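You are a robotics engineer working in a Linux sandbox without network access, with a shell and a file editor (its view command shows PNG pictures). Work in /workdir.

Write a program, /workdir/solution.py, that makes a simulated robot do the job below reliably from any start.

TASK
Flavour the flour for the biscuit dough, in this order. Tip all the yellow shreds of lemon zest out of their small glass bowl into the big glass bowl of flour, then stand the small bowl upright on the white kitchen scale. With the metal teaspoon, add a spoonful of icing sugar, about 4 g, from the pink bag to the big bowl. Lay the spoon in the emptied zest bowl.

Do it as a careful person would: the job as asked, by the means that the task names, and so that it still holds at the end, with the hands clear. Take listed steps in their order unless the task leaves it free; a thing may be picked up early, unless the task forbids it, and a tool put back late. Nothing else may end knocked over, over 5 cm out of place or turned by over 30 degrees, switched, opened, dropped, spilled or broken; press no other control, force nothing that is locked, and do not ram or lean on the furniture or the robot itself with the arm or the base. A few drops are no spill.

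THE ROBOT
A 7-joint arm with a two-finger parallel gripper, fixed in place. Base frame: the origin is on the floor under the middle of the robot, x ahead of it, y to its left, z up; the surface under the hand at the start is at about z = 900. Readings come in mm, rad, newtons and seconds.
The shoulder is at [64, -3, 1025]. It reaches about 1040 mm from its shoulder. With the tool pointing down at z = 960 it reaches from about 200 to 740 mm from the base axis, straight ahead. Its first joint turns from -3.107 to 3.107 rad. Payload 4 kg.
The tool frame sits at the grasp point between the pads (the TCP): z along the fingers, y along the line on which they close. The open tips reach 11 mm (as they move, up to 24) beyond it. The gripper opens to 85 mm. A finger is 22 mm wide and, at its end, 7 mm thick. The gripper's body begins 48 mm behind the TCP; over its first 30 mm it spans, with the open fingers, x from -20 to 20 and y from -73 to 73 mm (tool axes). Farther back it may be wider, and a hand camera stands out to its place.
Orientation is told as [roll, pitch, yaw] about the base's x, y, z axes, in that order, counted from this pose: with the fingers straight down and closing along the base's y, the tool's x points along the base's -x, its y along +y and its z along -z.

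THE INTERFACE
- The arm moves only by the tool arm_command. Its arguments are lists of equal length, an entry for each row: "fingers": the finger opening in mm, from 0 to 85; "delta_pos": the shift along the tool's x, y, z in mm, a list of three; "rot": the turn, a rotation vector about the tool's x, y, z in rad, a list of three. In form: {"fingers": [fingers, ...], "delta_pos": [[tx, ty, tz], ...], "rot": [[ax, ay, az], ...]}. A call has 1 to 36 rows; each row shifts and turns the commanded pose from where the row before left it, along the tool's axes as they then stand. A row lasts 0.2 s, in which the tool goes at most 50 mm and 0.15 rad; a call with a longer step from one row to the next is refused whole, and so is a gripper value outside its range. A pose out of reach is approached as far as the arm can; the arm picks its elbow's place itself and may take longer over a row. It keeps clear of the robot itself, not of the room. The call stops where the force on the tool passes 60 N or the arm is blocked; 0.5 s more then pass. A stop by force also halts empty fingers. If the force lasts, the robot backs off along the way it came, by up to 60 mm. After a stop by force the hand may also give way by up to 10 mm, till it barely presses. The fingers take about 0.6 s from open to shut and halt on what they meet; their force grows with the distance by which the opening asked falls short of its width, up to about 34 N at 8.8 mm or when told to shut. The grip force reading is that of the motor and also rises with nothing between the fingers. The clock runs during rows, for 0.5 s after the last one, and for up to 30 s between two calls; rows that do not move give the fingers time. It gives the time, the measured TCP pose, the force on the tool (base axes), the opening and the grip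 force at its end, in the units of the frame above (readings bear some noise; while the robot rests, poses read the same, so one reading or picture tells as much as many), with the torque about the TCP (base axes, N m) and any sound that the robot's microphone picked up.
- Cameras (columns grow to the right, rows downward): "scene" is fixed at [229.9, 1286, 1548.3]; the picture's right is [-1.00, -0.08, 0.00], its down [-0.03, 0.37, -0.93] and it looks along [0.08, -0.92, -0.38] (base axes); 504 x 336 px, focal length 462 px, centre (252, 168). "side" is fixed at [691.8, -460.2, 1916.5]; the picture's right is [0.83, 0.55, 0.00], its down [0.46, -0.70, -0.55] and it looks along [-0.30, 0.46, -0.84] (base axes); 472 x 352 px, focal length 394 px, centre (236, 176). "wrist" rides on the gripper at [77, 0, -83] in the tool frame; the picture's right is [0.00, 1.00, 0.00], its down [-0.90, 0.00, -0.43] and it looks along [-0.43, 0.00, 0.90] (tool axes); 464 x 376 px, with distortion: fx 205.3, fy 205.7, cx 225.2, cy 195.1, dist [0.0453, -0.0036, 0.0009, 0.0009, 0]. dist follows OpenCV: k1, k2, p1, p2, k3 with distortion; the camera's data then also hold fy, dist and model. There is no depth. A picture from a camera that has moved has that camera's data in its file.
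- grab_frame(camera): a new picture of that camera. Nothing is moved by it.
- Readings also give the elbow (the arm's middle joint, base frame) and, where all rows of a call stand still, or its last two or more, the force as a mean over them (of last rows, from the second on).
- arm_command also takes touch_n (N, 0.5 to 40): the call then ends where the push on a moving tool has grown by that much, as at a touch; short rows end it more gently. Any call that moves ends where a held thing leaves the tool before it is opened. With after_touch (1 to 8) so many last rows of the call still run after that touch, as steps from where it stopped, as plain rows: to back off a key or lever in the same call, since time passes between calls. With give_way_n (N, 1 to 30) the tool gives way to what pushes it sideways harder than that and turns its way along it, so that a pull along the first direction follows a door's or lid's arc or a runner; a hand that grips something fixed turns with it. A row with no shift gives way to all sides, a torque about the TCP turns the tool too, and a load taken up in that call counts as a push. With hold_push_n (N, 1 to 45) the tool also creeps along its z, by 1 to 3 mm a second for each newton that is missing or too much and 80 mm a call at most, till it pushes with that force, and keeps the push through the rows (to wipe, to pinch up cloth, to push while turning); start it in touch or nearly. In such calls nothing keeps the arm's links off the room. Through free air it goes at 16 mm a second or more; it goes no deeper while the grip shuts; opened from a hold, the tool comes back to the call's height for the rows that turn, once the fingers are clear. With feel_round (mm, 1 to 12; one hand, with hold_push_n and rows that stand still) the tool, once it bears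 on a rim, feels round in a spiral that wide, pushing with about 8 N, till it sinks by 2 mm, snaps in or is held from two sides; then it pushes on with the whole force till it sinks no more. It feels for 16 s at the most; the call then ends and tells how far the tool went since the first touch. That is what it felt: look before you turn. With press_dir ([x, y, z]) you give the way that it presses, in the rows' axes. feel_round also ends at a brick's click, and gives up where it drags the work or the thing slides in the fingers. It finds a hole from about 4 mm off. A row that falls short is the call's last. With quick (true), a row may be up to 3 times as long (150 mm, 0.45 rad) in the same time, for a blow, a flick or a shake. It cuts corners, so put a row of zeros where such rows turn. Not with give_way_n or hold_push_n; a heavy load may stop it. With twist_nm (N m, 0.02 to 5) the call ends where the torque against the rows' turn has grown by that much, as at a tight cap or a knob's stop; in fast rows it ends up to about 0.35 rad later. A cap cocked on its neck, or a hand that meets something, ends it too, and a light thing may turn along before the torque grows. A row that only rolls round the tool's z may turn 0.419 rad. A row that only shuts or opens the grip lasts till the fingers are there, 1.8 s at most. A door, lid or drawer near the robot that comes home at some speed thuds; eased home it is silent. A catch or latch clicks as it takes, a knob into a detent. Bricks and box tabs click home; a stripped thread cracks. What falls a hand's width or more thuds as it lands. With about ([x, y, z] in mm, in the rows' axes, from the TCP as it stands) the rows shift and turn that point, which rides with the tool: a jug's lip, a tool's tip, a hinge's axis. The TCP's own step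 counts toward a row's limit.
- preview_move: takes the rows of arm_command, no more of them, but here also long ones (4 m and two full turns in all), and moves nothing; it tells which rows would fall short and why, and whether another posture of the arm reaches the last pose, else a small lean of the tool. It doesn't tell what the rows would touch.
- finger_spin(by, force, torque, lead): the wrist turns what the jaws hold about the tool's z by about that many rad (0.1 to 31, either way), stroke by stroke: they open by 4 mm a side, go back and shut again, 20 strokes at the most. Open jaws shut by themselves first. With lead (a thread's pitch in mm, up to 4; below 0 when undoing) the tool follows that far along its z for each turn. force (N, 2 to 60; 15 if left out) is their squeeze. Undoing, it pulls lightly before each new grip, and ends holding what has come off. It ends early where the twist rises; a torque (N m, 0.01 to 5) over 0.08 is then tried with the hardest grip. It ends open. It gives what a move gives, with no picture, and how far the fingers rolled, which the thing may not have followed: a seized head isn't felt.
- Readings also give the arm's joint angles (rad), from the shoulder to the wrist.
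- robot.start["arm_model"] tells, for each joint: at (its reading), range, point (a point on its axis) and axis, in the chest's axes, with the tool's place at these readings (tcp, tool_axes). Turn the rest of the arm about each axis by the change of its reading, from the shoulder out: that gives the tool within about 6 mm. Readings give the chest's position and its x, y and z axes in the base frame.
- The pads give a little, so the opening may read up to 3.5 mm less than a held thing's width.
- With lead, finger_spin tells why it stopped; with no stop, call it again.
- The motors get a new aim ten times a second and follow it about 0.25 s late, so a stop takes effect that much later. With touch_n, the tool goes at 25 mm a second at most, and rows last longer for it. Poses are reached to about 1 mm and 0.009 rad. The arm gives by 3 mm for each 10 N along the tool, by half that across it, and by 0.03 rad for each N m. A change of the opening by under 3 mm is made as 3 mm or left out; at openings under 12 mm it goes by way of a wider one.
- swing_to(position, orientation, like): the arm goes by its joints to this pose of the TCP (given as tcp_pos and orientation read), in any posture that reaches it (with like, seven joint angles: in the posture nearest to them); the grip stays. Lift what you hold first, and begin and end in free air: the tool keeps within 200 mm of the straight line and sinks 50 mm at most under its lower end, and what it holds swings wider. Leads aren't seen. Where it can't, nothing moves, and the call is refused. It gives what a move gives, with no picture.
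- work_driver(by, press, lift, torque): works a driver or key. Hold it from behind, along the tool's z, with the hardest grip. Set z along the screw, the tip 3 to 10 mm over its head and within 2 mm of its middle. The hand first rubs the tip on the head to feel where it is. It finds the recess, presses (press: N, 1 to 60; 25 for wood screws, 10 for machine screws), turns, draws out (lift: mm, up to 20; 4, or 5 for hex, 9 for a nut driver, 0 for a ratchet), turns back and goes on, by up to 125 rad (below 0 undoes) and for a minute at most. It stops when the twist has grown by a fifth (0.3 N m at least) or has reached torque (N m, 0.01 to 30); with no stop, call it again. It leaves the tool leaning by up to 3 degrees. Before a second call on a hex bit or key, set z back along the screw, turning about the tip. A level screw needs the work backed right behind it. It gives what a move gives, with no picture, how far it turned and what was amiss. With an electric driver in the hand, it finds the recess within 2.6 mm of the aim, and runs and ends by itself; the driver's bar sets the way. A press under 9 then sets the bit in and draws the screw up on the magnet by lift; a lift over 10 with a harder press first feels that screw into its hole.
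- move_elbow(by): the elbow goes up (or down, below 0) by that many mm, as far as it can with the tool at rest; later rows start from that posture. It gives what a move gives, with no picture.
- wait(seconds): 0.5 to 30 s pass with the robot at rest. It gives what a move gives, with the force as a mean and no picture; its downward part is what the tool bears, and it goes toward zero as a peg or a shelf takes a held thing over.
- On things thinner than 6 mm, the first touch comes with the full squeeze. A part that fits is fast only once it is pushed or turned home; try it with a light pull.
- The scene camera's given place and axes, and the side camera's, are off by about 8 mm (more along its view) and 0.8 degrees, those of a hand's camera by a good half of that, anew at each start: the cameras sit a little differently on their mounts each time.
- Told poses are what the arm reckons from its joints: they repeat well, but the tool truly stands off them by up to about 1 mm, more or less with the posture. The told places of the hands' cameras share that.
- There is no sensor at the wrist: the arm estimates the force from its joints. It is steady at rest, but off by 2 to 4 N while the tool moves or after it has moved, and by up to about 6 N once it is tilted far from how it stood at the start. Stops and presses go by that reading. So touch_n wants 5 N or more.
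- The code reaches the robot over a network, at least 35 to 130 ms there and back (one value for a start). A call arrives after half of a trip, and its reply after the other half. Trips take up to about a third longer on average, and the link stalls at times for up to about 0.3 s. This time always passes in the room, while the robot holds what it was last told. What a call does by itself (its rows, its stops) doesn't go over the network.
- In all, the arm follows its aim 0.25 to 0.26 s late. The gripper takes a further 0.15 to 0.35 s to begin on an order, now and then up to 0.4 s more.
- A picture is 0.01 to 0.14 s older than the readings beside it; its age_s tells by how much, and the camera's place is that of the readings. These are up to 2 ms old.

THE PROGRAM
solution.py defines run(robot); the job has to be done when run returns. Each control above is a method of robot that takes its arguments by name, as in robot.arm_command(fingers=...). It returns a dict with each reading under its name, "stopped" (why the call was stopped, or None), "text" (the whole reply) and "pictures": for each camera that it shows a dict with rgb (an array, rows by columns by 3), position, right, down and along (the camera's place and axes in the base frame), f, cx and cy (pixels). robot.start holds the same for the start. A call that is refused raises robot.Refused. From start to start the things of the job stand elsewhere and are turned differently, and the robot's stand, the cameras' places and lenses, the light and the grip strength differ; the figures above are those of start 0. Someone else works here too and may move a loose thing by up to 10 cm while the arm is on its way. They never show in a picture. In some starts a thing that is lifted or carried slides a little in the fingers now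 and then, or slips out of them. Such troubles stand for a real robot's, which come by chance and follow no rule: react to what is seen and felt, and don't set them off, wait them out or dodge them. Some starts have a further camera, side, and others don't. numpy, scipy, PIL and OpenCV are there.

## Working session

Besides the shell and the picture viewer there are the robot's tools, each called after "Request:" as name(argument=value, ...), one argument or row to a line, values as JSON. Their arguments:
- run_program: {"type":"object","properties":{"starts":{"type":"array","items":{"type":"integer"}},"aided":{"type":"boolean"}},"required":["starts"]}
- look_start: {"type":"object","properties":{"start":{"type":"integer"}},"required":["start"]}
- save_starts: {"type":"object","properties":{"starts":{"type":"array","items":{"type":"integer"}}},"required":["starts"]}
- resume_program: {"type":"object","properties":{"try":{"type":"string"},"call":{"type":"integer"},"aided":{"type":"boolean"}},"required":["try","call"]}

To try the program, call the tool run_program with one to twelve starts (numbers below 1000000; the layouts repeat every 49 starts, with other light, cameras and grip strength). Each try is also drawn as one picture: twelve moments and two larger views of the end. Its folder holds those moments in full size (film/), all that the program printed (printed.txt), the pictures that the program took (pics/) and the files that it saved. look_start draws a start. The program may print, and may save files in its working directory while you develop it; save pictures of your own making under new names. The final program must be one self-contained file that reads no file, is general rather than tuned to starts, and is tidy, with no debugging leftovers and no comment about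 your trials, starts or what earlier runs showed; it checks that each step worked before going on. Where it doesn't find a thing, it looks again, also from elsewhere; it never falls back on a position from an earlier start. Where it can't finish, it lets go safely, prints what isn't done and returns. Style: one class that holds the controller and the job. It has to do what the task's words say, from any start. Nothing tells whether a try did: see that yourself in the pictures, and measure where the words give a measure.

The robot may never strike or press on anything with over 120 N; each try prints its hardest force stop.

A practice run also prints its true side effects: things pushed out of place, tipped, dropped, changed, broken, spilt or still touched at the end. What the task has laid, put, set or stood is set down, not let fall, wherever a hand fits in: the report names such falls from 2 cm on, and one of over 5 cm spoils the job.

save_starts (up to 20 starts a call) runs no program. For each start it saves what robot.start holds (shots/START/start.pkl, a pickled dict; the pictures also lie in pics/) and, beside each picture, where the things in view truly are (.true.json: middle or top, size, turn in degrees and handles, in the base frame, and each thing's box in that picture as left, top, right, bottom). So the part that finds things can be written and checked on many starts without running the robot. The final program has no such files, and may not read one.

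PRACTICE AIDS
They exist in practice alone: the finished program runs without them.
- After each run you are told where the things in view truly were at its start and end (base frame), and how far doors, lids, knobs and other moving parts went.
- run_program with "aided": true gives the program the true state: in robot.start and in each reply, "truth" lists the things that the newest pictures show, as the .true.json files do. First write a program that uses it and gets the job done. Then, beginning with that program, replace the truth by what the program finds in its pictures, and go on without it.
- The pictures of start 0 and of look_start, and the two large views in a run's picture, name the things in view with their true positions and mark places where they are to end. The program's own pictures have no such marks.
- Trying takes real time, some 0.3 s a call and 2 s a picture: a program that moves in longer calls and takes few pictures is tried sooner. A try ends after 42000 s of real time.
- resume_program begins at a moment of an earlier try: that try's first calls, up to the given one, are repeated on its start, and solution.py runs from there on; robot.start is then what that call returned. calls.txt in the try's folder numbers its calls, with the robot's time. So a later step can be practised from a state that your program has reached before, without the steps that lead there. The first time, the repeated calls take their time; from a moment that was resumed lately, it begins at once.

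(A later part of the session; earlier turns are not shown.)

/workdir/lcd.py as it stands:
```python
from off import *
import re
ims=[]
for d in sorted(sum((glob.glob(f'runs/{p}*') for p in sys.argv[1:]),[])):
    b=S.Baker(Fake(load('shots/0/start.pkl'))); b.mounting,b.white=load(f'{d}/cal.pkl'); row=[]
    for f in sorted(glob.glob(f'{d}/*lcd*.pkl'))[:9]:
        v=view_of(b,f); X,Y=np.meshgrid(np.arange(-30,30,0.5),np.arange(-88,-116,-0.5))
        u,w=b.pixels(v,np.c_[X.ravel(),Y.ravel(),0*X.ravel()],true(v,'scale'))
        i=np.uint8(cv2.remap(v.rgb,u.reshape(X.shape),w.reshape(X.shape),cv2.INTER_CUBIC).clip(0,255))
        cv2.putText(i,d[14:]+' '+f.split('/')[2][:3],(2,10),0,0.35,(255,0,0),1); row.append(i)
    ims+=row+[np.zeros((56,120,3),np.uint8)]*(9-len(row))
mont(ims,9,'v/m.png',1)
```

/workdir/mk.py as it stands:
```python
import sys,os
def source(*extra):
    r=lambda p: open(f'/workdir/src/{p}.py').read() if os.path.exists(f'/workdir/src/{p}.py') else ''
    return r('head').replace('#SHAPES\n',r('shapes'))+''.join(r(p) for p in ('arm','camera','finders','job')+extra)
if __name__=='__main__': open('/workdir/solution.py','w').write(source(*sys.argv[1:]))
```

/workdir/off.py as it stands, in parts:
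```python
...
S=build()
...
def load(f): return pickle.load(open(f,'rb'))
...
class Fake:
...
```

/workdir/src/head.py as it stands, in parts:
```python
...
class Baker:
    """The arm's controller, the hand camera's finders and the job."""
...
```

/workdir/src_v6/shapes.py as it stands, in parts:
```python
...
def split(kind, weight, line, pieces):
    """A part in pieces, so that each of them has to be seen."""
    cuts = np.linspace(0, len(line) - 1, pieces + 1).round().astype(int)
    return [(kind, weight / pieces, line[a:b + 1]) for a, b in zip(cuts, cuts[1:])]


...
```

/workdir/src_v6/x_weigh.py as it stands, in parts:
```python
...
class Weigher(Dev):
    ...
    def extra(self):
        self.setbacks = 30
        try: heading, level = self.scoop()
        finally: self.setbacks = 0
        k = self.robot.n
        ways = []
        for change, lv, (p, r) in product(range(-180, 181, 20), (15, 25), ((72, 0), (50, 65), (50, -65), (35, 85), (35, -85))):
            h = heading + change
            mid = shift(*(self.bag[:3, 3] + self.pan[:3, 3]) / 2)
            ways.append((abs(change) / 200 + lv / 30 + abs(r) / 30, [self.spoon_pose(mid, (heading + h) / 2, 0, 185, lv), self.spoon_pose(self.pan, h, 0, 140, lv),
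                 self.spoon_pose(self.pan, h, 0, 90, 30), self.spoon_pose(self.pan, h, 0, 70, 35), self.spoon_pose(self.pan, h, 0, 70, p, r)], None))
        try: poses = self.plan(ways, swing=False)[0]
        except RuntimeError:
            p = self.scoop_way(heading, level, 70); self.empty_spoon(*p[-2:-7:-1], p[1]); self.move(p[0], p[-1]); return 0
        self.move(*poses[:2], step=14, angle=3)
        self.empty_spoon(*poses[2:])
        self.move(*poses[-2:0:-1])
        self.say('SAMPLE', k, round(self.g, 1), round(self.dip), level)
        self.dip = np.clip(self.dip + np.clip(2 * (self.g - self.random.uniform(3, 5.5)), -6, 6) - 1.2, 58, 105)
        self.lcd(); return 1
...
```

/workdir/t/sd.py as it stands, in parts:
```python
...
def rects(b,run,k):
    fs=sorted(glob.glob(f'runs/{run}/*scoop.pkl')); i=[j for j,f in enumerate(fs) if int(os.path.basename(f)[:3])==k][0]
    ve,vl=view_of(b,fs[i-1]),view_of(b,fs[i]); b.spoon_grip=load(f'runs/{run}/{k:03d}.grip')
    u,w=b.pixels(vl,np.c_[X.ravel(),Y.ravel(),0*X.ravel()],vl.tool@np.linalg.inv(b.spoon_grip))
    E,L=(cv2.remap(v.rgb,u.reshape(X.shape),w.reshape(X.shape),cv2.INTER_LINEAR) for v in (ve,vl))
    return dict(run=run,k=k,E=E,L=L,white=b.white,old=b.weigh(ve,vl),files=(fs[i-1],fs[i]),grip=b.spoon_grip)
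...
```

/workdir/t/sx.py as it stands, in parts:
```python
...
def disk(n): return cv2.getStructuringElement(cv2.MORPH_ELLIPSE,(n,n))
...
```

View /workdir/v/m.png

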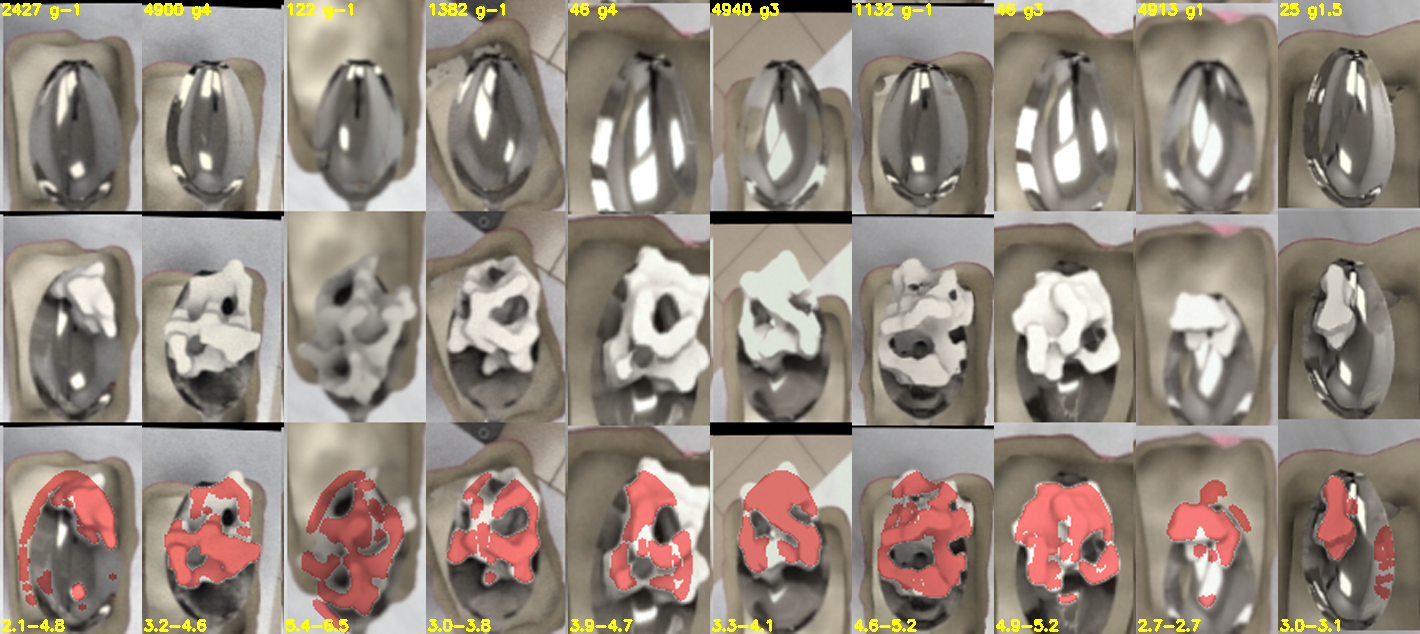

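```bash
cd /workdir && export OMP_NUM_THREADS=1 OPENBLAS_NUM_THREADS=1 && cat > t/sz.py <<'EOF'
from sx import *
P=A+U
for o in P:
    n=cv2.GaussianBlur(o['L']/o['white'],(0,0),1.0); o['t']=np.float32(np.log((n[...,0]+.02)/(n[...,2]+.02)))
K={n:disk(n) for n in range(1,62,2)}; h8=np.uint8(hollow)
def mask(o,frac=0.68,dif=0.06,op=5,wide=13,tan=9,reach=0,keep=0.25,cl=0,off=(0,0),slide=(0,0)):
    e,l,t=(np.roll(o[k],off,(0,1)) for k in 'elt'); e=np.roll(e,slide,(0,1))
    front=hollow&(X>0); level=np.percentile(l[front],70)
    m=(l>frac*level)&(np.abs(l-e)>dif*e)
    if tan<9: m&=t<np.median(t[front&(l>=level)])+tan
    m=np.uint8(m)
    if reach:
        core=cv2.morphologyEx(m*h8,cv2.MORPH_OPEN,K[reach]); m=m*cv2.dilate(core,K[wide])
    else: m=m*cv2.dilate(h8,K[wide])
    m=cv2.morphologyEx(m,cv2.MORPH_OPEN,K[op])
    lumps=cv2.findContours(m,cv2.RETR_EXTERNAL,cv2.CHAIN_APPROX_SIMPLE)[0]; out=np.zeros_like(m)
    if not lumps: return out
    big=max(map(cv2.contourArea,lumps)); lumps=[c for c in lumps if cv2.contourArea(c)>=big*keep]
    if not cl: return cv2.fillConvexPoly(out,cv2.convexHull(np.vstack(lumps)),1)
    out=np.pad(cv2.drawContours(out,lumps,-1,1,-1),30)
    return cv2.morphologyEx(out,cv2.MORPH_CLOSE,K[cl])[30:-30,30:-30]
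VAR=[dict(),dict(off=(2,0)),dict(off=(-2,0)),dict(off=(0,2)),dict(off=(0,-2)),dict(slide=(0,2)),dict(slide=(0,-2))]
def judge(kw):
    a=np.array([[mask(o,**kw,**v).sum() for v in VAR] for o in P],float); n=len(A)
    c=np.polyfit(a[:n,0],G,1); j=np.polyval(c,a); r=j[:n]-G[:,None]
    bad=[float(round(x,1)) for x,o in zip(j.max(1),P) if o['run']=='043_start2427']
    return round(r.std(),3),round(r[:,0].std(),3),round(r.max(),1),round(r.min(),1),'jit',np.ptp(j,axis=1).mean().round(2),np.ptp(j,axis=1).max().round(2),bad,round(1/c[0]),c[1].round(2),kw
if __name__=='__main__':
    print(*judge({})); R=[]
    for frac,tan,reach,cl,keep in itertools.product((0.62,0.68),(9,0.06,0.1),(0,5,9),(0,21,41),(0.1,0.25)):
        R.append(judge(dict(frac=frac,tan=tan,reach=reach,cl=cl,keep=keep)))
    for r in sorted(R,key=lambda r:r[0])[:22]: print(*r)
EOF
time python t/sz.py
```

```text
0.692 0.69 2.2 -1.6 jit 0.32 2.71 [2.0, 2.9, 4.8] 757 0.53 {}
0.682 0.679 2.2 -1.6 jit 0.32 2.71 [2.0, 2.9, 4.8] 751 0.52 {'frac': 0.68, 'tan': 0.1, 'reach': 0, 'cl': 0, 'keep': 0.25}
0.684 0.681 2.2 -1.5 jit 0.29 1.6 [2.1, 3.0, 2.1] 741 0.52 {'frac': 0.68, 'tan': 0.06, 'reach': 0, 'cl': 0, 'keep': 0.25}
0.692 0.69 2.2 -1.6 jit 0.32 2.71 [2.0, 2.9, 4.8] 757 0.53 {'frac': 0.68, 'tan': 9, 'reach': 0, 'cl': 0, 'keep': 0.25}
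0.693 0.683 2.2 -1.9 jit 0.33 1.63 [2.0, 3.0, 2.3] 736 0.49 {'frac': 0.68, 'tan': 0.1, 'reach': 5, 'cl': 0, 'keep': 0.25}
0.694 0.682 2.3 -1.9 jit 0.32 1.64 [2.1, 3.0, 2.1] 723 0.48 {'frac': 0.68, 'tan': 0.06, 'reach': 5, 'cl': 0, 'keep': 0.25}
0.699 0.697 2.3 -1.8 jit 0.3 1.66 [2.1, 3.1, 3.6] 723 0.67 {'frac': 0.68, 'tan': 0.1, 'reach': 0, 'cl': 41, 'keep': 0.25}
0.703 0.693 2.2 -1.9 jit 0.33 1.62 [2.0, 3.0, 2.3] 742 0.51 {'frac': 0.68, 'tan': 9, 'reach': 5, 'cl': 0, 'keep': 0.25}
0.705 0.704 2.3 -1.9 jit 0.25 1.26 [2.0, 3.1, 2.3] 684 0.57 {'frac': 0.68, 'tan': 0.1, 'reach': 5, 'cl': 21, 'keep': 0.1}
0.706 0.706 2.2 -1.8 jit 0.23 1.74 [2.1, 3.1, 2.2] 713 0.67 {'frac': 0.68, 'tan': 0.06, 'reach': 0, 'cl': 21, 'keep': 0.1}
0.706 0.703 2.3 -1.7 jit 0.28 1.46 [2.1, 3.1, 2.3] 714 0.68 {'frac': 0.68, 'tan': 0.06, 'reach': 0, 'cl': 41, 'keep': 0.25}
0.706 0.702 2.3 -1.8 jit 0.24 1.26 [2.1, 3.1, 2.2] 683 0.59 {'frac': 0.68, 'tan': 0.06, 'reach': 5, 'cl': 21, 'keep': 0.1}
0.706 0.707 2.2 -1.9 jit 0.25 1.91 [2.1, 3.1, 3.0] 716 0.66 {'frac': 0.68, 'tan': 0.1, 'reach': 0, 'cl': 21, 'keep': 0.1}
0.708 0.706 2.3 -1.8 jit 0.31 1.67 [2.1, 3.1, 3.6] 727 0.69 {'frac': 0.68, 'tan': 9, 'reach': 0, 'cl': 41, 'keep': 0.25}
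0.708 0.712 2.2 -1.8 jit 0.23 0.91 [2.0, 3.0, 2.3] 706 0.54 {'frac': 0.68, 'tan': 0.1, 'reach': 5, 'cl': 41, 'keep': 0.1}
0.709 0.711 2.2 -1.7 jit 0.22 1.29 [2.0, 3.0, 2.2] 706 0.57 {'frac': 0.68, 'tan': 0.06, 'reach': 5, 'cl': 41, 'keep': 0.1}
0.711 0.701 2.3 -2.0 jit 0.33 1.52 [2.1, 3.1, 2.4] 703 0.63 {'frac': 0.68, 'tan': 0.1, 'reach': 5, 'cl': 41, 'keep': 0.25}
0.712 0.712 2.2 -1.9 jit 0.25 1.26 [2.0, 3.1, 2.3] 687 0.57 {'frac': 0.68, 'tan': 9, 'reach': 5, 'cl': 21, 'keep': 0.1}
0.713 0.712 2.2 -1.9 jit 0.31 1.88 [2.2, 3.1, 3.1] 730 0.8 {'frac': 0.68, 'tan': 0.1, 'reach': 0, 'cl': 21, 'keep': 0.25}
0.714 0.714 2.2 -1.9 jit 0.26 1.97 [2.1, 3.0, 3.0] 719 0.67 {'frac': 0.68, 'tan': 9, 'reach': 0, 'cl': 21, 'keep': 0.1}
0.715 0.72 2.2 -1.8 jit 0.23 0.91 [2.0, 3.0, 2.3] 709 0.55 {'frac': 0.68, 'tan': 9, 'reach': 5, 'cl': 41, 'keep': 0.1}
0.715 0.72 2.1 -1.7 jit 0.21 1.56 [2.0, 2.9, 2.1] 778 0.58 {'frac': 0.68, 'tan': 0.06, 'reach': 5, 'cl': 0, 'keep': 0.1}
0.716 0.718 2.2 -1.8 jit 0.24 1.3 [1.9, 3.6, 3.3] 683 0.46 {'frac': 0.62, 'tan': 0.06, 'reach': 5, 'cl': 21, 'keep': 0.1}
real	3m47.764s
user	3m43.290s
sys	0m0.132s
```

```bash
cd /workdir && sed -i 's/self.random.uniform(3, 5.5)/self.random.uniform(1.5, 5.5)/' src/x_weigh.py && python mk.py aided x_weigh && tail -3 solution.py
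```

```text
        print(n, 'samples')
def run(robot):
    Weigher(Spy(robot)).work()
```

Request:
run_program(
  starts=[5881,5885,5887,5894,5896,5899,5901,5905,5907,5908],
  aided=true,
)

```text
start 5881: the program ran to its end; ended at 603 s after 216 calls; force stops 0; side effects: spilled 29 ml or g; teaspoon is still touched; something was spilt; picture: runs/044_start5881/film.png
truly, at the start (base frame, mm): zest bowl middle [440.0, 130.0, 933.0], turned -90.0 degrees; glass mixing bowl middle [530.0, -130.0, 959.0], turned -90.0 degrees; kitchen scale pan top [703.0, 106.0, 918.0], turned -87.0 degrees; teaspoon middle [434.0, 360.0, 907.0], turned -109.0 degrees; bag of icing sugar middle [455.0, -329.0, 969.0], turned -28.0 degrees
truly, at the end (base frame, mm): zest bowl middle [440.0, 130.0, 933.0], turned -90.0 degrees; glass mixing bowl middle [530.0, -130.0, 959.0], turned -90.0 degrees; kitchen scale pan top [703.0, 106.0, 918.0], turned -87.0 degrees; teaspoon middle [574.0, 218.0, 1150.0], turned -6.0 degrees; bag of icing sugar middle [455.0, -329.0, 969.0], turned -28.0 degrees; kitchen scale tare button middle [602.0, 45.0, 919.0], slid to -0.0 (shut 0.0, open 2.0); kitchen scale middle [685.0, 105.0, 909.0], turned -87.0 degrees; pastry brush middle [700.0, 310.0, 906.0], turned -2.0 degrees; biscuit dough middle [650.0, 450.0, 912.0]; ring biscuit middle [848.0, 390.0, 909.0], turned -5.0 degrees; icing bowl middle [905.0, 195.0, 927.0], turned -90.0 degrees
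truly, parts that move: kitchen scale tare button slides from 0 (shut) to 2 (open) mm: -0 at the start, -0 to -0 on the way, -0 at the end; top baking unit drawer slides from 0 (shut) to 475 (open) mm: 0 at the start, 0 to 0 on the way, 0 at the end; right baking cupboard door turns from 0 (shut) to 108 (open) degrees: 0 at the start, 0 to 0 on the way, 0 at the end; cooker front left knob turns from 180 (shut) to 0 (open) degrees: 180 at the start, 180 to 180 on the way, 180 at the end
9 samples

start 5885: the program ran to its end; ended at 1063 s after 414 calls; force stops 0; side effects: spilled 26 ml or g; teaspoon is still touched; something was spilt; picture: runs/044_start5885/film.png
truly, at the start (base frame, mm): zest bowl middle [364.0, 97.0, 933.0], turned -85.0 degrees; glass mixing bowl middle [530.0, -130.0, 959.0], turned -90.0 degrees; kitchen scale pan top [703.0, 106.0, 918.0], turned -87.0 degrees; teaspoon middle [468.0, 357.0, 907.0], turned 119.0 degrees; bag of icing sugar middle [396.0, -325.0, 969.0], turned -82.0 degrees
truly, at the end (base frame, mm): zest bowl middle [364.0, 97.0, 933.0], turned -85.0 degrees; glass mixing bowl middle [530.0, -130.0, 959.0], turned -90.0 degrees; kitchen scale pan top [703.0, 106.0, 918.0], turned -87.0 degrees; teaspoon middle [562.0, 217.0, 1144.0], turned -4.0 degrees; bag of icing sugar middle [396.0, -324.0, 969.0], turned -82.0 degrees; kitchen scale tare button middle [602.0, 45.0, 919.0], slid to -0.0 (shut 0.0, open 2.0); kitchen scale middle [685.0, 105.0, 909.0], turned -87.0 degrees; pastry brush middle [700.0, 310.0, 906.0], turned -2.0 degrees; biscuit dough middle [650.0, 450.0, 912.0]; ring biscuit middle [848.0, 390.0, 909.0], turned -5.0 degrees; icing bowl middle [905.0,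 195.0, 927.0], turned -90.0 degrees
truly, parts that move: kitchen scale tare button slides from 0 (shut) to 2 (open) mm: -0 at the start, -0 to -0 on the way, -0 at the end; cooker front left knob turns from 180 (shut) to 0 (open) degrees: 180 at the start, 180 to 180 on the way, 180 at the end
9 samples

start 5887: the program ran to its end; ended at 604 s after 273 calls; force stops 0; side effects: teaspoon is still touched; picture: runs/044_start5887/film.png
truly, at the start (base frame, mm): zest bowl middle [488.0, 226.0, 933.0], turned -39.0 degrees; glass mixing bowl middle [580.0, -130.0, 959.0], turned -90.0 degrees; kitchen scale pan top [753.0, 106.0, 918.0], turned -87.0 degrees; teaspoon middle [487.0, 472.0, 907.0], turned -118.0 degrees; bag of icing sugar middle [404.0, -352.0, 969.0], turned 146.0 degrees
truly, at the end (base frame, mm): zest bowl middle [488.0, 226.0, 933.0], turned -39.0 degrees; glass mixing bowl middle [580.0, -130.0, 959.0], turned -90.0 degrees; kitchen scale pan top [753.0, 106.0, 918.0], turned -87.0 degrees; teaspoon middle [439.0, -368.0, 1104.0], turned 156.0 degrees; bag of icing sugar middle [404.0, -352.0, 969.0], turned 146.0 degrees; whisk middle [689.0, -403.0, 922.0], turned 62.0 degrees; top baking unit drawer middle [584.0, -238.0, 771.0], slid to 0.0 (shut 0.0, open 475.0); cooker front left knob middle [580.0, -648.0, 807.0], turned to 180.0 degrees (shut 180.0, open 0.0)
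truly, parts that move: kitchen scale tare button slides from 0 (shut) to 2 (open) mm: -0 at the start, -0 to -0 on the way, -0 at the end; top baking unit drawer slides from 0 (shut) to 475 (open) mm: 0 at the start, 0 to 0 on the way, 0 at the end; cooker front left knob turns from 180 (shut) to 0 (open) degrees: 180 at the start, 180 to 180 on the way, 180 at the end
0 samples

start 5894: the program ran to its end; ended at 617 s after 233 calls; force stops 0; side effects: spilled 25 ml or g; teaspoon is still touched; something was spilt; picture: runs/044_start5894/film.png
truly, at the start (base frame, mm): zest bowl middle [389.0, 57.0, 933.0], turned 80.0 degrees; glass mixing bowl middle [530.0, -180.0, 959.0], turned -90.0 degrees; kitchen scale pan top [703.0, 56.0, 918.0], turned -87.0 degrees; teaspoon middle [528.0, 263.0, 907.0], turned 125.0 degrees; bag of icing sugar middle [399.0, -408.0, 969.0], turned 150.0 degrees
truly, at the end (base frame, mm): zest bowl middle [389.0, 57.0, 933.0], turned 80.0 degrees; glass mixing bowl middle [530.0, -180.0, 959.0], turned -90.0 degrees; kitchen scale pan top [703.0, 56.0, 918.0], turned -87.0 degrees; teaspoon middle [571.0, 165.0, 1150.0], turned -10.0 degrees; bag of icing sugar middle [399.0, -408.0, 969.0], turned 150.0 degrees; kitchen scale tare button middle [602.0, -5.0, 919.0], slid to -0.0 (shut 0.0, open 2.0); kitchen scale middle [685.0, 55.0, 909.0], turned -87.0 degrees; pastry brush middle [700.0, 260.0, 906.0], turned -2.0 degrees; biscuit dough middle [650.0, 400.0, 912.0]; ring biscuit middle [848.0, 340.0, 909.0], turned -5.0 degrees; icing bowl middle [905.0, 145.0, 927.0], turned -90.0 degrees
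truly, parts that move: kitchen scale tare button slides from 0 (shut) to 2 (open) mm: -0 at the start, -0 to -0 on the way, -0 at the end; top baking unit drawer slides from 0 (shut) to 475 (open) mm: 0 at the start, 0 to 0 on the way, 0 at the end; cooker front left knob turns from 180 (shut) to 0 (open) degrees: 180 at the start, 180 to 180 on the way, 180 at the end
9 samples

start 5896: the program ran to its end; ended at 512 s after 220 calls; force stops 0; side effects: teaspoon is still touched; picture: runs/044_start5896/film.png
truly, at the start (base frame, mm): zest bowl middle [424.0, 156.0, 933.0], turned 95.0 degrees; glass mixing bowl middle [580.0, -80.0, 959.0], turned -90.0 degrees; kitchen scale pan top [753.0, 156.0, 918.0], turned -87.0 degrees; teaspoon middle [452.0, 398.0, 907.0], turned 90.0 degrees; bag of icing sugar middle [434.0, -285.0, 969.0], turned 32.0 degrees
truly, at the end (base frame, mm): zest bowl middle [424.0, 156.0, 933.0], turned 95.0 degrees; glass mixing bowl middle [580.0, -80.0, 959.0], turned -90.0 degrees; kitchen scale pan top [753.0, 156.0, 918.0], turned -87.0 degrees; teaspoon middle [461.0, -268.0, 1104.0], turned -146.0 degrees; bag of icing sugar middle [432.0, -286.0, 969.0], turned 32.0 degrees; whisk middle [689.0, -353.0, 922.0], turned 62.0 degrees; kitchen scale tare button middle [652.0, 95.0, 919.0], slid to -0.0 (shut 0.0, open 2.0); butter chunk middle [862.0, -356.0, 921.0]
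truly, parts that move: kitchen scale tare button slides from 0 (shut) to 2 (open) mm: -0 at the start, -0 to -0 on the way, -0 at the end; cooker front left knob turns from 180 (shut) to 0 (open) degrees: 180 at the start, 180 to 180 on the way, 180 at the end
0 samples

start 5899: the program ran to its end; ended at 524 s after 200 calls; force stops 0; side effects: spilled 26 ml or g; teaspoon is still touched; something was spilt; picture: runs/044_start5899/film.png
truly, at the start (base frame, mm): zest bowl middle [333.0, 157.0, 933.0], turned 178.0 degrees; glass mixing bowl middle [480.0, -80.0, 959.0], turned -90.0 degrees; kitchen scale pan top [653.0, 156.0, 918.0], turned -87.0 degrees; teaspoon middle [451.0, 461.0, 907.0], turned 122.0 degrees; bag of icing sugar middle [308.0, -286.0, 969.0], turned 4.0 degrees; kitchen scale tare button middle [552.0, 95.0, 919.0], slid to -0.0 (shut 0.0, open 2.0)
truly, at the end (base frame, mm): zest bowl middle [333.0, 157.0, 933.0], turned 178.0 degrees; glass mixing bowl middle [480.0, -80.0, 959.0], turned -90.0 degrees; kitchen scale pan top [653.0, 156.0, 918.0], turned -87.0 degrees; teaspoon middle [526.0, 268.0, 1151.0], turned 1.0 degrees; bag of icing sugar middle [308.0, -286.0, 969.0], turned 4.0 degrees; kitchen scale tare button middle [552.0, 95.0, 919.0], slid to -0.0 (shut 0.0, open 2.0); kitchen scale middle [635.0, 155.0, 909.0], turned -87.0 degrees; pastry brush middle [650.0, 360.0, 906.0], turned -2.0 degrees; biscuit dough middle [600.0, 500.0, 912.0]; ring biscuit middle [798.0, 440.0, 909.0], turned -5.0 degrees; icing bowl middle [855.0, 245.0, 927.0], turned -90.0 degrees
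truly, parts that move: kitchen scale tare button slides from 0 (shut) to 2 (open) mm: -0 at the start, -0 to -0 on the way, -0 at the end; cooker front left knob turns from 180 (shut) to 0 (open) degrees: 180 at the start, 180 to 180 on the way, 180 at the end; top baking unit drawer slides from 0 (shut) to 475 (open) mm: 0 at the start, 0 to 0 on the way, 0 at the end
9 samples

start 5901: the program ran to its end; ended at 630 s after 251 calls; force stops 0; side effects: spilled 3 ml or g; teaspoon is still touched; something was spilt; picture: runs/044_start5901/film.png
truly, at the start (base frame, mm): zest bowl middle [389.0, 229.0, 933.0], turned 55.0 degrees; glass mixing bowl middle [530.0, -80.0, 959.0], turned -90.0 degrees; kitchen scale pan top [703.0, 156.0, 918.0], turned -87.0 degrees; teaspoon middle [444.0, 491.0, 907.0], turned -170.0 degrees; bag of icing sugar middle [355.0, -282.0, 969.0], turned 155.0 degrees
truly, at the end (base frame, mm): zest bowl middle [389.0, 229.0, 933.0], turned 55.0 degrees; glass mixing bowl middle [530.0, -80.0, 959.0], turned -90.0 degrees; kitchen scale pan top [703.0, 156.0, 918.0], turned -87.0 degrees; teaspoon middle [392.0, -290.0, 1105.0], turned 166.0 degrees; bag of icing sugar middle [355.0, -282.0, 969.0], turned 155.0 degrees; whisk middle [639.0, -353.0, 922.0], turned 62.0 degrees; top baking unit drawer middle [534.0, -188.0, 771.0], slid to 0.0 (shut 0.0, open 475.0)
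truly, parts that move: kitchen scale tare button slides from 0 (shut) to 2 (open) mm: -0 at the start, -0 to -0 on the way, -0 at the end; top baking unit drawer slides from 0 (shut) to 475 (open) mm: 0 at the start, 0 to 0 on the way, 0 at the end; cooker front left knob turns from 180 (shut) to 0 (open) degrees: 180 at the start, 180 to 180 on the way, 180 at the end
2 samples

start 5905: the program ran to its end; ended at 1075 s after 484 calls; force stops 0; side effects: spilled 20 ml or g; something was spilt; picture: runs/044_start5905/film.png
truly, at the start (base frame, mm): zest bowl middle [373.0, 103.0, 933.0], turned -174.0 degrees; glass mixing bowl middle [480.0, -130.0, 959.0], turned -90.0 degrees; kitchen scale pan top [653.0, 106.0, 918.0], turned -87.0 degrees; teaspoon middle [401.0, 497.0, 907.0], turned -108.0 degrees; bag of icing sugar middle [389.0, -359.0, 969.0], turned -109.0 degrees; kitchen scale tare button middle [552.0, 45.0, 919.0], slid to -0.0 (shut 0.0, open 2.0); kitchen scale middle [635.0, 105.0, 909.0], turned -87.0 degrees
truly, at the end (base frame, mm): zest bowl middle [373.0, 103.0, 933.0], turned -174.0 degrees; glass mixing bowl middle [480.0, -130.0, 959.0], turned -90.0 degrees; kitchen scale pan top [653.0, 106.0, 918.0], turned -87.0 degrees; teaspoon middle [389.0, 536.0, 907.0], turned -35.0 degrees; bag of icing sugar middle [389.0, -359.0, 969.0], turned -109.0 degrees; biscuit dough middle [600.0, 450.0, 912.0]; unbaked ring biscuit middle [595.0, 740.0, 906.0], turned -67.0 degrees; rolling pin middle [725.0, 585.0, 928.0], turned 0.0 degrees; pastry brush middle [650.0, 310.0, 906.0], turned -2.0 degrees; unbaked ring biscuit middle [675.0, 742.0, 906.0], turned -21.0 degrees; unbaked round biscuit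 middle [595.0, 830.0, 906.0], turned -90.0 degrees
truly, parts that move: kitchen scale tare button slides from 0 (shut) to 2 (open) mm: -0 at the start, -0 to -0 on the way, -0 at the end; cooker front left knob turns from 180 (shut) to 0 (open) degrees: 180 at the start, 180 to 180 on the way, 180 at the end; cooker back left knob turns from 180 (shut) to 0 (open) degrees: 180 at the start, 180 to 180 on the way, 180 at the end
8 samples

start 5907: the program ran to its end; ended at 488 s after 217 calls; force stops 0; side effects: teaspoon is still touched; picture: runs/044_start5907/film.png
truly, at the start (base frame, mm): zest bowl middle [417.0, 158.0, 933.0], turned 84.0 degrees; glass mixing bowl middle [580.0, -80.0, 959.0], turned -90.0 degrees; kitchen scale pan top [753.0, 156.0, 918.0], turned -87.0 degrees; teaspoon middle [406.0, 331.0, 907.0], turned -30.0 degrees; bag of icing sugar middle [438.0, -292.0, 969.0], turned 105.0 degrees
truly, at the end (base frame, mm): zest bowl middle [418.0, 151.0, 933.0], turned 112.0 degrees; glass mixing bowl middle [580.0, -80.0, 959.0], turned -90.0 degrees; kitchen scale pan top [753.0, 156.0, 918.0], turned -87.0 degrees; teaspoon middle [448.0, -327.0, 1105.0], turned 103.0 degrees; bag of icing sugar middle [438.0, -292.0, 969.0], turned 105.0 degrees; whisk middle [689.0, -352.0, 922.0], turned 62.0 degrees; top baking unit drawer middle [584.0, -188.0, 771.0], slid to 0.0 (shut 0.0, open 475.0); cooker front left knob middle [580.0, -598.0, 807.0], turned to 180.0 degrees (shut 180.0, open 0.0)
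truly, parts that move: kitchen scale tare button slides from 0 (shut) to 2 (open) mm: -0 at the start, -0 to -0 on the way, -0 at the end; top baking unit drawer slides from 0 (shut) to 475 (open) mm: 0 at the start, 0 to 0 on the way, 0 at the end; right baking cupboard door turns from 0 (shut) to 108 (open) degrees: 0 at the start, 0 to 0 on the way, 0 at the end; cooker front left knob turns from 180 (shut) to 0 (open) degrees: 180 at the start, 180 to 180 on the way, 180 at the end
0 samples

start 5908: the program ran to its end; ended at 498 s after 192 calls; force stops 0; side effects: spilled 24 ml or g; teaspoon is still touched; something was spilt; picture: runs/044_start5908/film.png
truly, at the start (base frame, mm): zest bowl middle [330.0, 105.0, 933.0], turned 3.0 degrees; glass mixing bowl middle [480.0, -130.0, 959.0], turned -90.0 degrees; kitchen scale pan top [653.0, 106.0, 918.0], turned -87.0 degrees; teaspoon middle [388.0, 428.0, 907.0], turned 20.0 degrees; bag of icing sugar middle [403.0, -337.0, 969.0], turned -172.0 degrees
truly, at the end (base frame, mm): zest bowl middle [330.0, 105.0, 933.0], turned 3.0 degrees; glass mixing bowl middle [480.0, -130.0, 959.0], turned -90.0 degrees; kitchen scale pan top [653.0, 106.0, 918.0], turned -87.0 degrees; teaspoon middle [521.0, 216.0, 1151.0], turned -3.0 degrees; bag of icing sugar middle [403.0, -337.0, 969.0], turned -172.0 degrees; kitchen scale tare button middle [552.0, 45.0, 919.0], slid to -0.0 (shut 0.0, open 2.0); kitchen scale middle [635.0, 105.0, 909.0], turned -87.0 degrees; pastry brush middle [650.0, 310.0, 906.0], turned -2.0 degrees; biscuit dough middle [600.0, 450.0, 912.0]; ring biscuit middle [798.0, 390.0, 909.0], turned -5.0 degrees; icing bowl middle [855.0, 195.0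, 927.0], turned -90.0 degrees
truly, parts that move: kitchen scale tare button slides from 0 (shut) to 2 (open) mm: -0 at the start, -0 to -0 on the way, -0 at the end; top baking unit drawer slides from 0 (shut) to 475 (open) mm: 0 at the start, 0 to 0 on the way, 0 at the end; cooker front left knob turns from 180 (shut) to 0 (open) degrees: 180 at the start, 180 to 180 on the way, 180 at the end
9 samples
```

```bash
cd /workdir && export OMP_NUM_THREADS=1 OPENBLAS_NUM_THREADS=1 && python mk.py && for d in runs/044_*; do echo "$d: $(grep -c SAMPLE $d/log.txt) samples"; grep -i "SETBACK" $d/log.txt | cut -c1-130 | head -8; done; python lcd.py 044_start5881 044_start5885 044_start5894 044_start5899 044_start5901 044_start5905 044_start5908
```

```text
runs/044_start5881: 9 samples
runs/044_start5885: 9 samples
71 SETBACK the spoon has slid too far in the fingers
176 SETBACK the spoon has slid too far in the fingers
186 SETBACK the spoon sits askew in the fingers
234 SETBACK stopped in row 9: the held thing left the tool; the commanded pose is now the measured one
349 SETBACK the spoon has slid too far in the fingers
runs/044_start5887: 0 samples
runs/044_start5894: 9 samples
24 SETBACK the spoon has moved
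runs/044_start5896: 0 samples
23 SETBACK the spoon has moved
runs/044_start5899: 9 samples
runs/044_start5901: 2 samples
runs/044_start5905: 8 samples
71 SETBACK stopped in row 4: the held thing left the tool; the commanded pose is now the measured one
162 SETBACK the spoon has slid too far in the fingers
208 SETBACK stopped in row 5: the held thing left the tool; the commanded pose is now the measured one
302 SETBACK the spoon has slid too far in the fingers
391 SETBACK the spoon has slid too far in the fingers
480 SETBACK the spoon has slid too far in the fingers
runs/044_start5907: 0 samples
21 SETBACK the spoon has moved
runs/044_start5908: 9 samples
```

View /workdir/v/m.png

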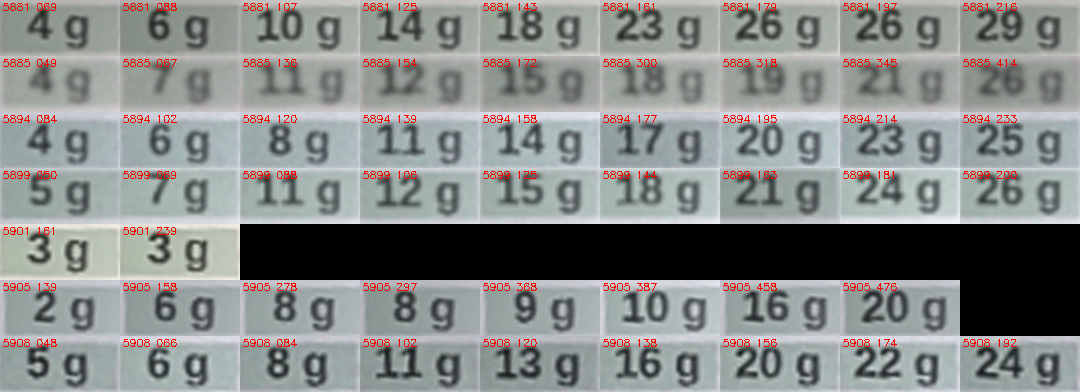

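```bash
cd /workdir && export OMP_NUM_THREADS=1 OPENBLAS_NUM_THREADS=1 && cat > t/s2.py <<'EOF'
import sys; sys.path.insert(0,'/workdir/t')
from sd import *
C={'5881':'4 6 10 14 18 23 26 26 29','5885':'4 7 11 12 15 18 19 21 26','5894':'4 6 8 11 14 17 20 23 25','5899':'5 7 11 12 15 18 21 24 26','5901':'3 3','5905':'2 6 8 8 9 10 16 20','5908':'5 6 8 11 13 16 20 22 24'}
out=[]
for s,c in C.items():
    run='044_start'+s; b=S.Baker(Fake(load('shots/0/start.pkl'))); b.mounting,b.white=load(f'runs/{run}/cal.pkl')
    g=np.diff([0]+[int(x) for x in c.split()])
    ms=re.findall(r'SAMPLE (\d+) (\S+) (\d+) (\d+)',open(f'runs/{run}/log.txt').read()); assert len(ms)==len(g),run
    for i,(m,gg) in enumerate(zip(ms,g)): out.append(dict(rects(b,run,int(m[0])),g=gg,i=i,dip=int(m[2]),level=int(m[3])))
pickle.dump(out,open('t/s2.pkl','wb'))
print(sorted((int(o['g']),round(o['old'],1)) for o in out))
EOF
python t/s2.py; cat > t/s3.py <<'EOF'
from sz import *
N=load('t/s2.pkl'); GN=np.array([o['g'] for o in N],float)
for o in N:
    o['e'],o['l']=(np.float32((o[k]/o['white']).min(-1)) for k in 'EL')
    n=cv2.GaussianBlur(o['L']/o['white'],(0,0),1.0); o['t']=np.float32(np.log((n[...,0]+.02)/(n[...,2]+.02)))
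def test(kw):
    a=np.array([mask(o,**kw).sum() for o in A],float); c=np.polyfit(a,G,1)
    j=np.polyval(c,np.array([[mask(o,**kw,**v).sum() for v in VAR] for o in N],float)); r=j-GN[:,None]
    k=(j>=3.4)&(j<=4.7); acc=np.broadcast_to(GN[:,None],j.shape)[k]
    return r.std().round(2),r.mean().round(2),r.max().round(1),r.min().round(1),np.ptp(j,axis=1).max().round(1),dict(zip(*(x.astype(int).tolist() for x in np.unique(acc,return_counts=True)))),kw
if __name__=='__main__':
  for kw in [{},dict(tan=.06),dict(reach=5),dict(reach=5,cl=41,keep=.1),dict(reach=5,cl=21,keep=.1),dict(tan=.1,reach=5,cl=41,keep=.1),dict(tan=.1,reach=5,cl=21,keep=.1),dict(tan=.06,reach=5,cl=21,keep=.1),dict(tan=.06,cl=21,keep=.1),dict(reach=9,cl=21,keep=.1),dict(frac=.72,reach=5,cl=41,keep=.1),dict(reach=5,cl=41,keep=.1,op=7),dict(reach=5,cl=41,keep=0)]: print(*test(kw))
EOF
python t/s3.py; sed -n 1,40p runs/044_start5907/log.txt | cut -c1-170
```

```text
[(0, 0.6), (0, 3.8), (0, 4.9), (1, 1.2), (1, 1.3), (1, 1.3), (1, 1.8), (1, 2.0), (1, 3.8), (2, 1.4), (2, 2.1), (2, 2.1), (2, 2.3), (2, 2.5), (2, 2.5), (2, 2.6), (2, 2.6), (2, 2.7), (2, 2.7), (2, 2.8), (2, 2.8), (2, 3.4), (3, 2.1), (3, 2.3), (3, 2.5), (3, 2.5), (3, 2.6), (3, 2.6), (3, 2.7), (3, 2.7), (3, 2.7), (3, 3.0), (3, 3.1), (3, 3.1), (3, 3.3), (3, 3.5), (3, 3.6), (3, 4.1), (3, 4.7), (4, 2.2), (4, 3.4), (4, 3.4), (4, 3.4), (4, 3.6), (4, 3.8), (4, 3.9), (4, 4.0), (4, 4.0), (4, 4.3), (4, 4.4), (5, 3.5), (5, 4.2), (5, 4.5), (5, 4.6), (6, 5.6)]
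1.15 0.2 6.4 -1.8 3.4 {0: 9, 1: 5, 2: 1, 3: 22, 4: 52, 5: 24} {}
0.95 0.15 4.4 -1.8 2.5 {0: 7, 1: 1, 3: 27, 4: 62, 5: 21} {'tan': 0.06}
1.0 0.12 6.5 -1.9 2.9 {0: 5, 3: 23, 4: 55, 5: 22, 6: 1} {'reach': 5}
1.1 0.25 6.2 -1.8 2.7 {1: 1, 2: 8, 3: 24, 4: 61, 5: 28} {'reach': 5, 'cl': 41, 'keep': 0.1}
0.96 0.2 5.2 -1.8 2.0 {0: 5, 2: 7, 3: 25, 4: 62, 5: 28} {'reach': 5, 'cl': 21, 'keep': 0.1}
0.96 0.21 4.3 -1.8 2.7 {0: 7, 1: 1, 2: 1, 3: 24, 4: 61, 5: 28} {'tan': 0.1, 'reach': 5, 'cl': 41, 'keep': 0.1}
0.85 0.17 3.4 -1.8 2.0 {3: 25, 4: 63, 5: 28} {'tan': 0.1, 'reach': 5, 'cl': 21, 'keep': 0.1}
0.83 0.18 3.3 -1.5 1.8 {2: 3, 3: 26, 4: 63, 5: 28} {'tan': 0.06, 'reach': 5, 'cl': 21, 'keep': 0.1}
0.85 0.2 3.3 -1.7 2.1 {2: 3, 3: 25, 4: 63, 5: 28} {'tan': 0.06, 'cl': 21, 'keep': 0.1}
0.91 0.18 4.2 -1.8 1.1 {0: 7, 2: 6, 3: 35, 4: 59, 5: 25, 6: 4} {'reach': 9, 'cl': 21, 'keep': 0.1}
1.02 0.23 6.0 -1.8 2.3 {2: 3, 3: 30, 4: 64, 5: 28} {'frac': 0.72, 'reach': 5, 'cl': 41, 'keep': 0.1}
1.04 0.23 6.0 -1.8 1.1 {2: 10, 3: 30, 4: 54, 5: 28} {'reach': 5, 'cl': 41, 'keep': 0.1, 'op': 7}
1.22 0.33 6.4 -1.6 2.8 {1: 8, 2: 14, 3: 21, 4: 58, 5: 28} {'reach': 5, 'cl': 41, 'keep': 0}
1 arm_c t1 [ 338.  166. 1266.] F [0.1, 0.0, 0.0] w 85.3 q [ 0.49  0.09 -0.05  1.05  0.01  2.    2.6 ]    survey/survey/fingers/move
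2 swing t6 [ 432.  366. 1222.] F [0.8, -0.6, -0.4] w 85.3 q [ 0.62  0.34  0.12  0.98 -0.44  1.61  1.05]    survey/survey/look_from/begin/swing
4 swing t9 [ 446.  115. 1222.] F [-1.1, 0.5, -0.6] w 85.3 q [ 0.1  -0.04  0.04  1.43 -0.3   1.42  0.75]    survey/survey/look_from/begin/swing
6 swing t13 [ 438.  -78. 1222.] F [1.7, 1.6, 0.1] w 85.3 q [-0.06 -0.13  0.05  1.51  0.12  1.33 -0.25]    survey/survey/look_from/begin/swing
8 swing t16 [ 427. -287. 1222.] F [-0.2, 1.4, -0.3] w 85.3 q [-0.22  0.2   0.25  1.17  0.33  1.55 -1.02]    survey/survey/look_from/begin/swing
9 SURVEY [0.41, 0.08, 0.36, 0.71, 0.13, 0.32, 0.53, 0.21, 0.22, 0.19, 0.61, 0.57, 0.21, 0.25, 0.28, 0.46, 0.34, 0.66, 0.6, 0.55, 0.48] cpu 14.7 ('big', 'err [3.2 3.9] h 0
10 arm_c t32 [ 428. -286. 1222.] F [-0.4, 1.4, -0.2] w 85.3 q [-0.22  0.2   0.25  1.18  0.33  1.55 -1.02]    locate/fingers/move
11 swing t34 [ 461. -269. 1142.] F [0.4, -0.5, -0.8] w 85.3 q [-0.26  0.46  0.1   1.05  0.39  1.73 -1.76]    locate/look_from/begin/swing
12 FIND bag [0.55, 0.55] moved 4 err [-2.6 -0.6] h 1 tilt 0
13 arm_c t36 [ 461. -269. 1142.] F [0.4, -0.4, -0.8] w 85.3 q [-0.26  0.46  0.11  1.05  0.39  1.73 -1.76]    take_spoon/locate/fingers/move
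14 swing t40 [ 431.  338. 1120.] F [1.7, -2.3, -0.1] w 85.3 q [ 0.99  0.47 -0.01  1.09  0.44  1.64 -1.98]    take_spoon/locate/look_from/begin/swing
15 arm_c t41 [ 432.  337. 1062.] F [0.1, 0.9, -0.1] w 85.3 q [ 0.97  0.56 -0.01  1.13  0.42  1.62 -1.97]    take_spoon/locate/look_from/begin/move
16 FIND spoon [0.64, 0.64] moved 5 err [ 5.2 -0.8] h -1 tilt 0
17 arm_c t44 [ 432.  337. 1062.] F [0.2, 1.2, -0.3] w 23.5 q [ 0.97  0.56 -0.01  1.13  0.41  1.62 -1.97]    take_spoon/grasp_spoon/fingers/move
18 arm_c t45 [ 431.  337. 1120.] F [-0.3, -0.3, -1.5] w 23.5 q [ 0.98  0.47 -0.01  1.09  0.42  1.64 -1.97]    take_spoon/grasp_spoon/begin/rise/move
19 swing t47 [ 383.  346. 1120.] F [-1.3, 0.1, -2.2] w 23.5 q [ 0.91  0.18 -0.12  1.5   0.35  1.22 -1.7 ]    take_spoon/grasp_spoon/begin/swing
20 arm_c t48 [383. 346. 971.] F [1.5, 0.8, -0.3] w 23.5 q [ 0.94  0.44 -0.07  1.58  0.32  1.13 -1.69]    take_spoon/grasp_spoon/begin/move
21 FIND spoon [0.22, 0.59] moved 58 err [-5.2  6.9] h -1 tilt 18
21 SETBACK the spoon has moved
22 arm_c t50 [382. 346. 971.] F [1.3, 0.7, 0.0] w 23.5 q [ 0.94  0.44 -0.07  1.58  0.32  1.13 -1.69]    free_hand/fingers/move
23 arm_c t52 [ 382.  346. 1026.] F [-0.8, -0.4, -3.1] w 23.5 q [ 0.94  0.39 -0.07  1.47  0.3   1.28 -1.64]    free_hand/withdraw/move
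24 arm_c t53 [ 382.  346. 1120.] F [0.6, -1.1, -1.0] w 23.5 q [ 0.95  0.23 -0.08  1.41  0.32  1.32 -1.64]    free_hand/rise/move
25 arm_c t55 [ 382.  346. 1119.] F [0.7, -1.3, -0.9] w 84.7 q [ 0.95  0.23 -0.08  1.42  0.32  1.32 -1.64]    locate/fingers/move
26 swing t59 [ 441. -261. 1142.] F [1.5, 0.2, -1.6] w 84.7 q [-0.4   0.23 -0.1   1.38  0.46  1.43 -1.38]    locate/look_from/begin/swing
27 FIND bag [0.54, 0.54] moved 1 err [-3.2 -1.8] h 1 tilt 0
28 arm_c t61 [ 441. -261. 1142.] F [1.5, 0.2, -1.7] w 84.7 q [-0.4   0.23 -0.1   1.38  0.46  1.43 -1.38]    take_spoon/locate/fingers/move
29 swing t65 [ 451.  272. 1119.] F [0.4, 0.3, -0.6] w 84.7 q [ 0.82  0.24 -0.11  1.46  0.51  1.31 -1.6 ]    take_spoon/locate/look_from/begin/swing
30 arm_c t66 [ 452.  272. 1062.] F [-0.4, -0.7, -0.7] w 84.7 q [ 0.84  0.34 -0.06  1.5   0.48  1.29 -1.59]    take_spoon/locate/look_from/begin/move
31 FIND spoon [0.52, 0.65] moved 26 err [5.1 0.5] h -1 tilt 18
31 ROOM [0.03]
32 arm_c t67 [ 452.  272. 1120.] F [0.5, 0.2, -1.1] w 84.7 q [ 0.85  0.24 -0.06  1.46  0.49  1.32 -1.59]    right_spoon/right_spoon/spoon_face_down/spoon_face_down/begin/
33 swing t69 [ 437.  252. 1120.] F [-0.5, 0.8, -0.2] w 84.7 q [ 0.68  0.06  0.04  1.63  0.1   1.07 -1.96]    take_spoon/right_spoon/right_spoon/spoon_face_down/spoon_face
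34 swing t71 [ 439.  232. 1120.] F [-0.6, 1.0, -0.1] w 84.7 q [ 0.54 -0.06  0.14  1.85 -0.29  0.83 -2.34]    take_spoon/right_spoon/right_spoon/spoon_face_down/spoon_face
35 arm_c t73 [438. 232. 984.] F [-0.4, 1.4, 1.9] w 84.7 q [ 0.52  0.2   0.13  1.91 -0.32  0.78 -2.31]    take_spoon/right_spoon/right_spoon/spoon_face_down/spoon_face_dow
36 FACEDOWN False [0.53, 0.44] err [5.1 0.5] h -1 tilt 18
37 arm_c t75 [438. 232. 986.] F [-0.1, 2.2, 3.6] w 0.0 q [ 0.52  0.2   0.13  1.9  -0.32  0.79 -2.31]    take_spoon/right_spoon/right_spoon/level_spoon/fingers/move
38 arm_c t77 [ 438.  233. 1120.] F [-0.2, 0.2, -0.3] w 0.0 q [ 0.51 -0.06  0.13  1.84 -0.32  0.85 -2.31]    take_spoon/right_spoon/right_spoon/level_spoon/begin/rise/move
39 swing t80 [ 402.  286. 1120.] F [-1.9, 2.4, 0.0] w 0.0 q [ 0.72  0.1  -0.11  1.58  0.22  1.17 -1.45]    take_spoon/right_spoon/right_spoon/level_spoon/begin/swing
40 arm_c t82 [402. 286. 973.] F [-1.3, -0.7, 0.4] w 0.0 q [ 0.68  0.37 -0.15  1.66  0.21  1.09 -1.46]    take_spoon/right_spoon/right_spoon/level_spoon/begin/move
41 arm_c t83 [402. 285. 939.] F [-2.1, 1.0, 0.7] w 0.0 q [ 0.69  0.41 -0.14  1.72  0.23  0.99 -1.48]    take_spoon/right_spoon/right_spoon/level_spoon/move
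```

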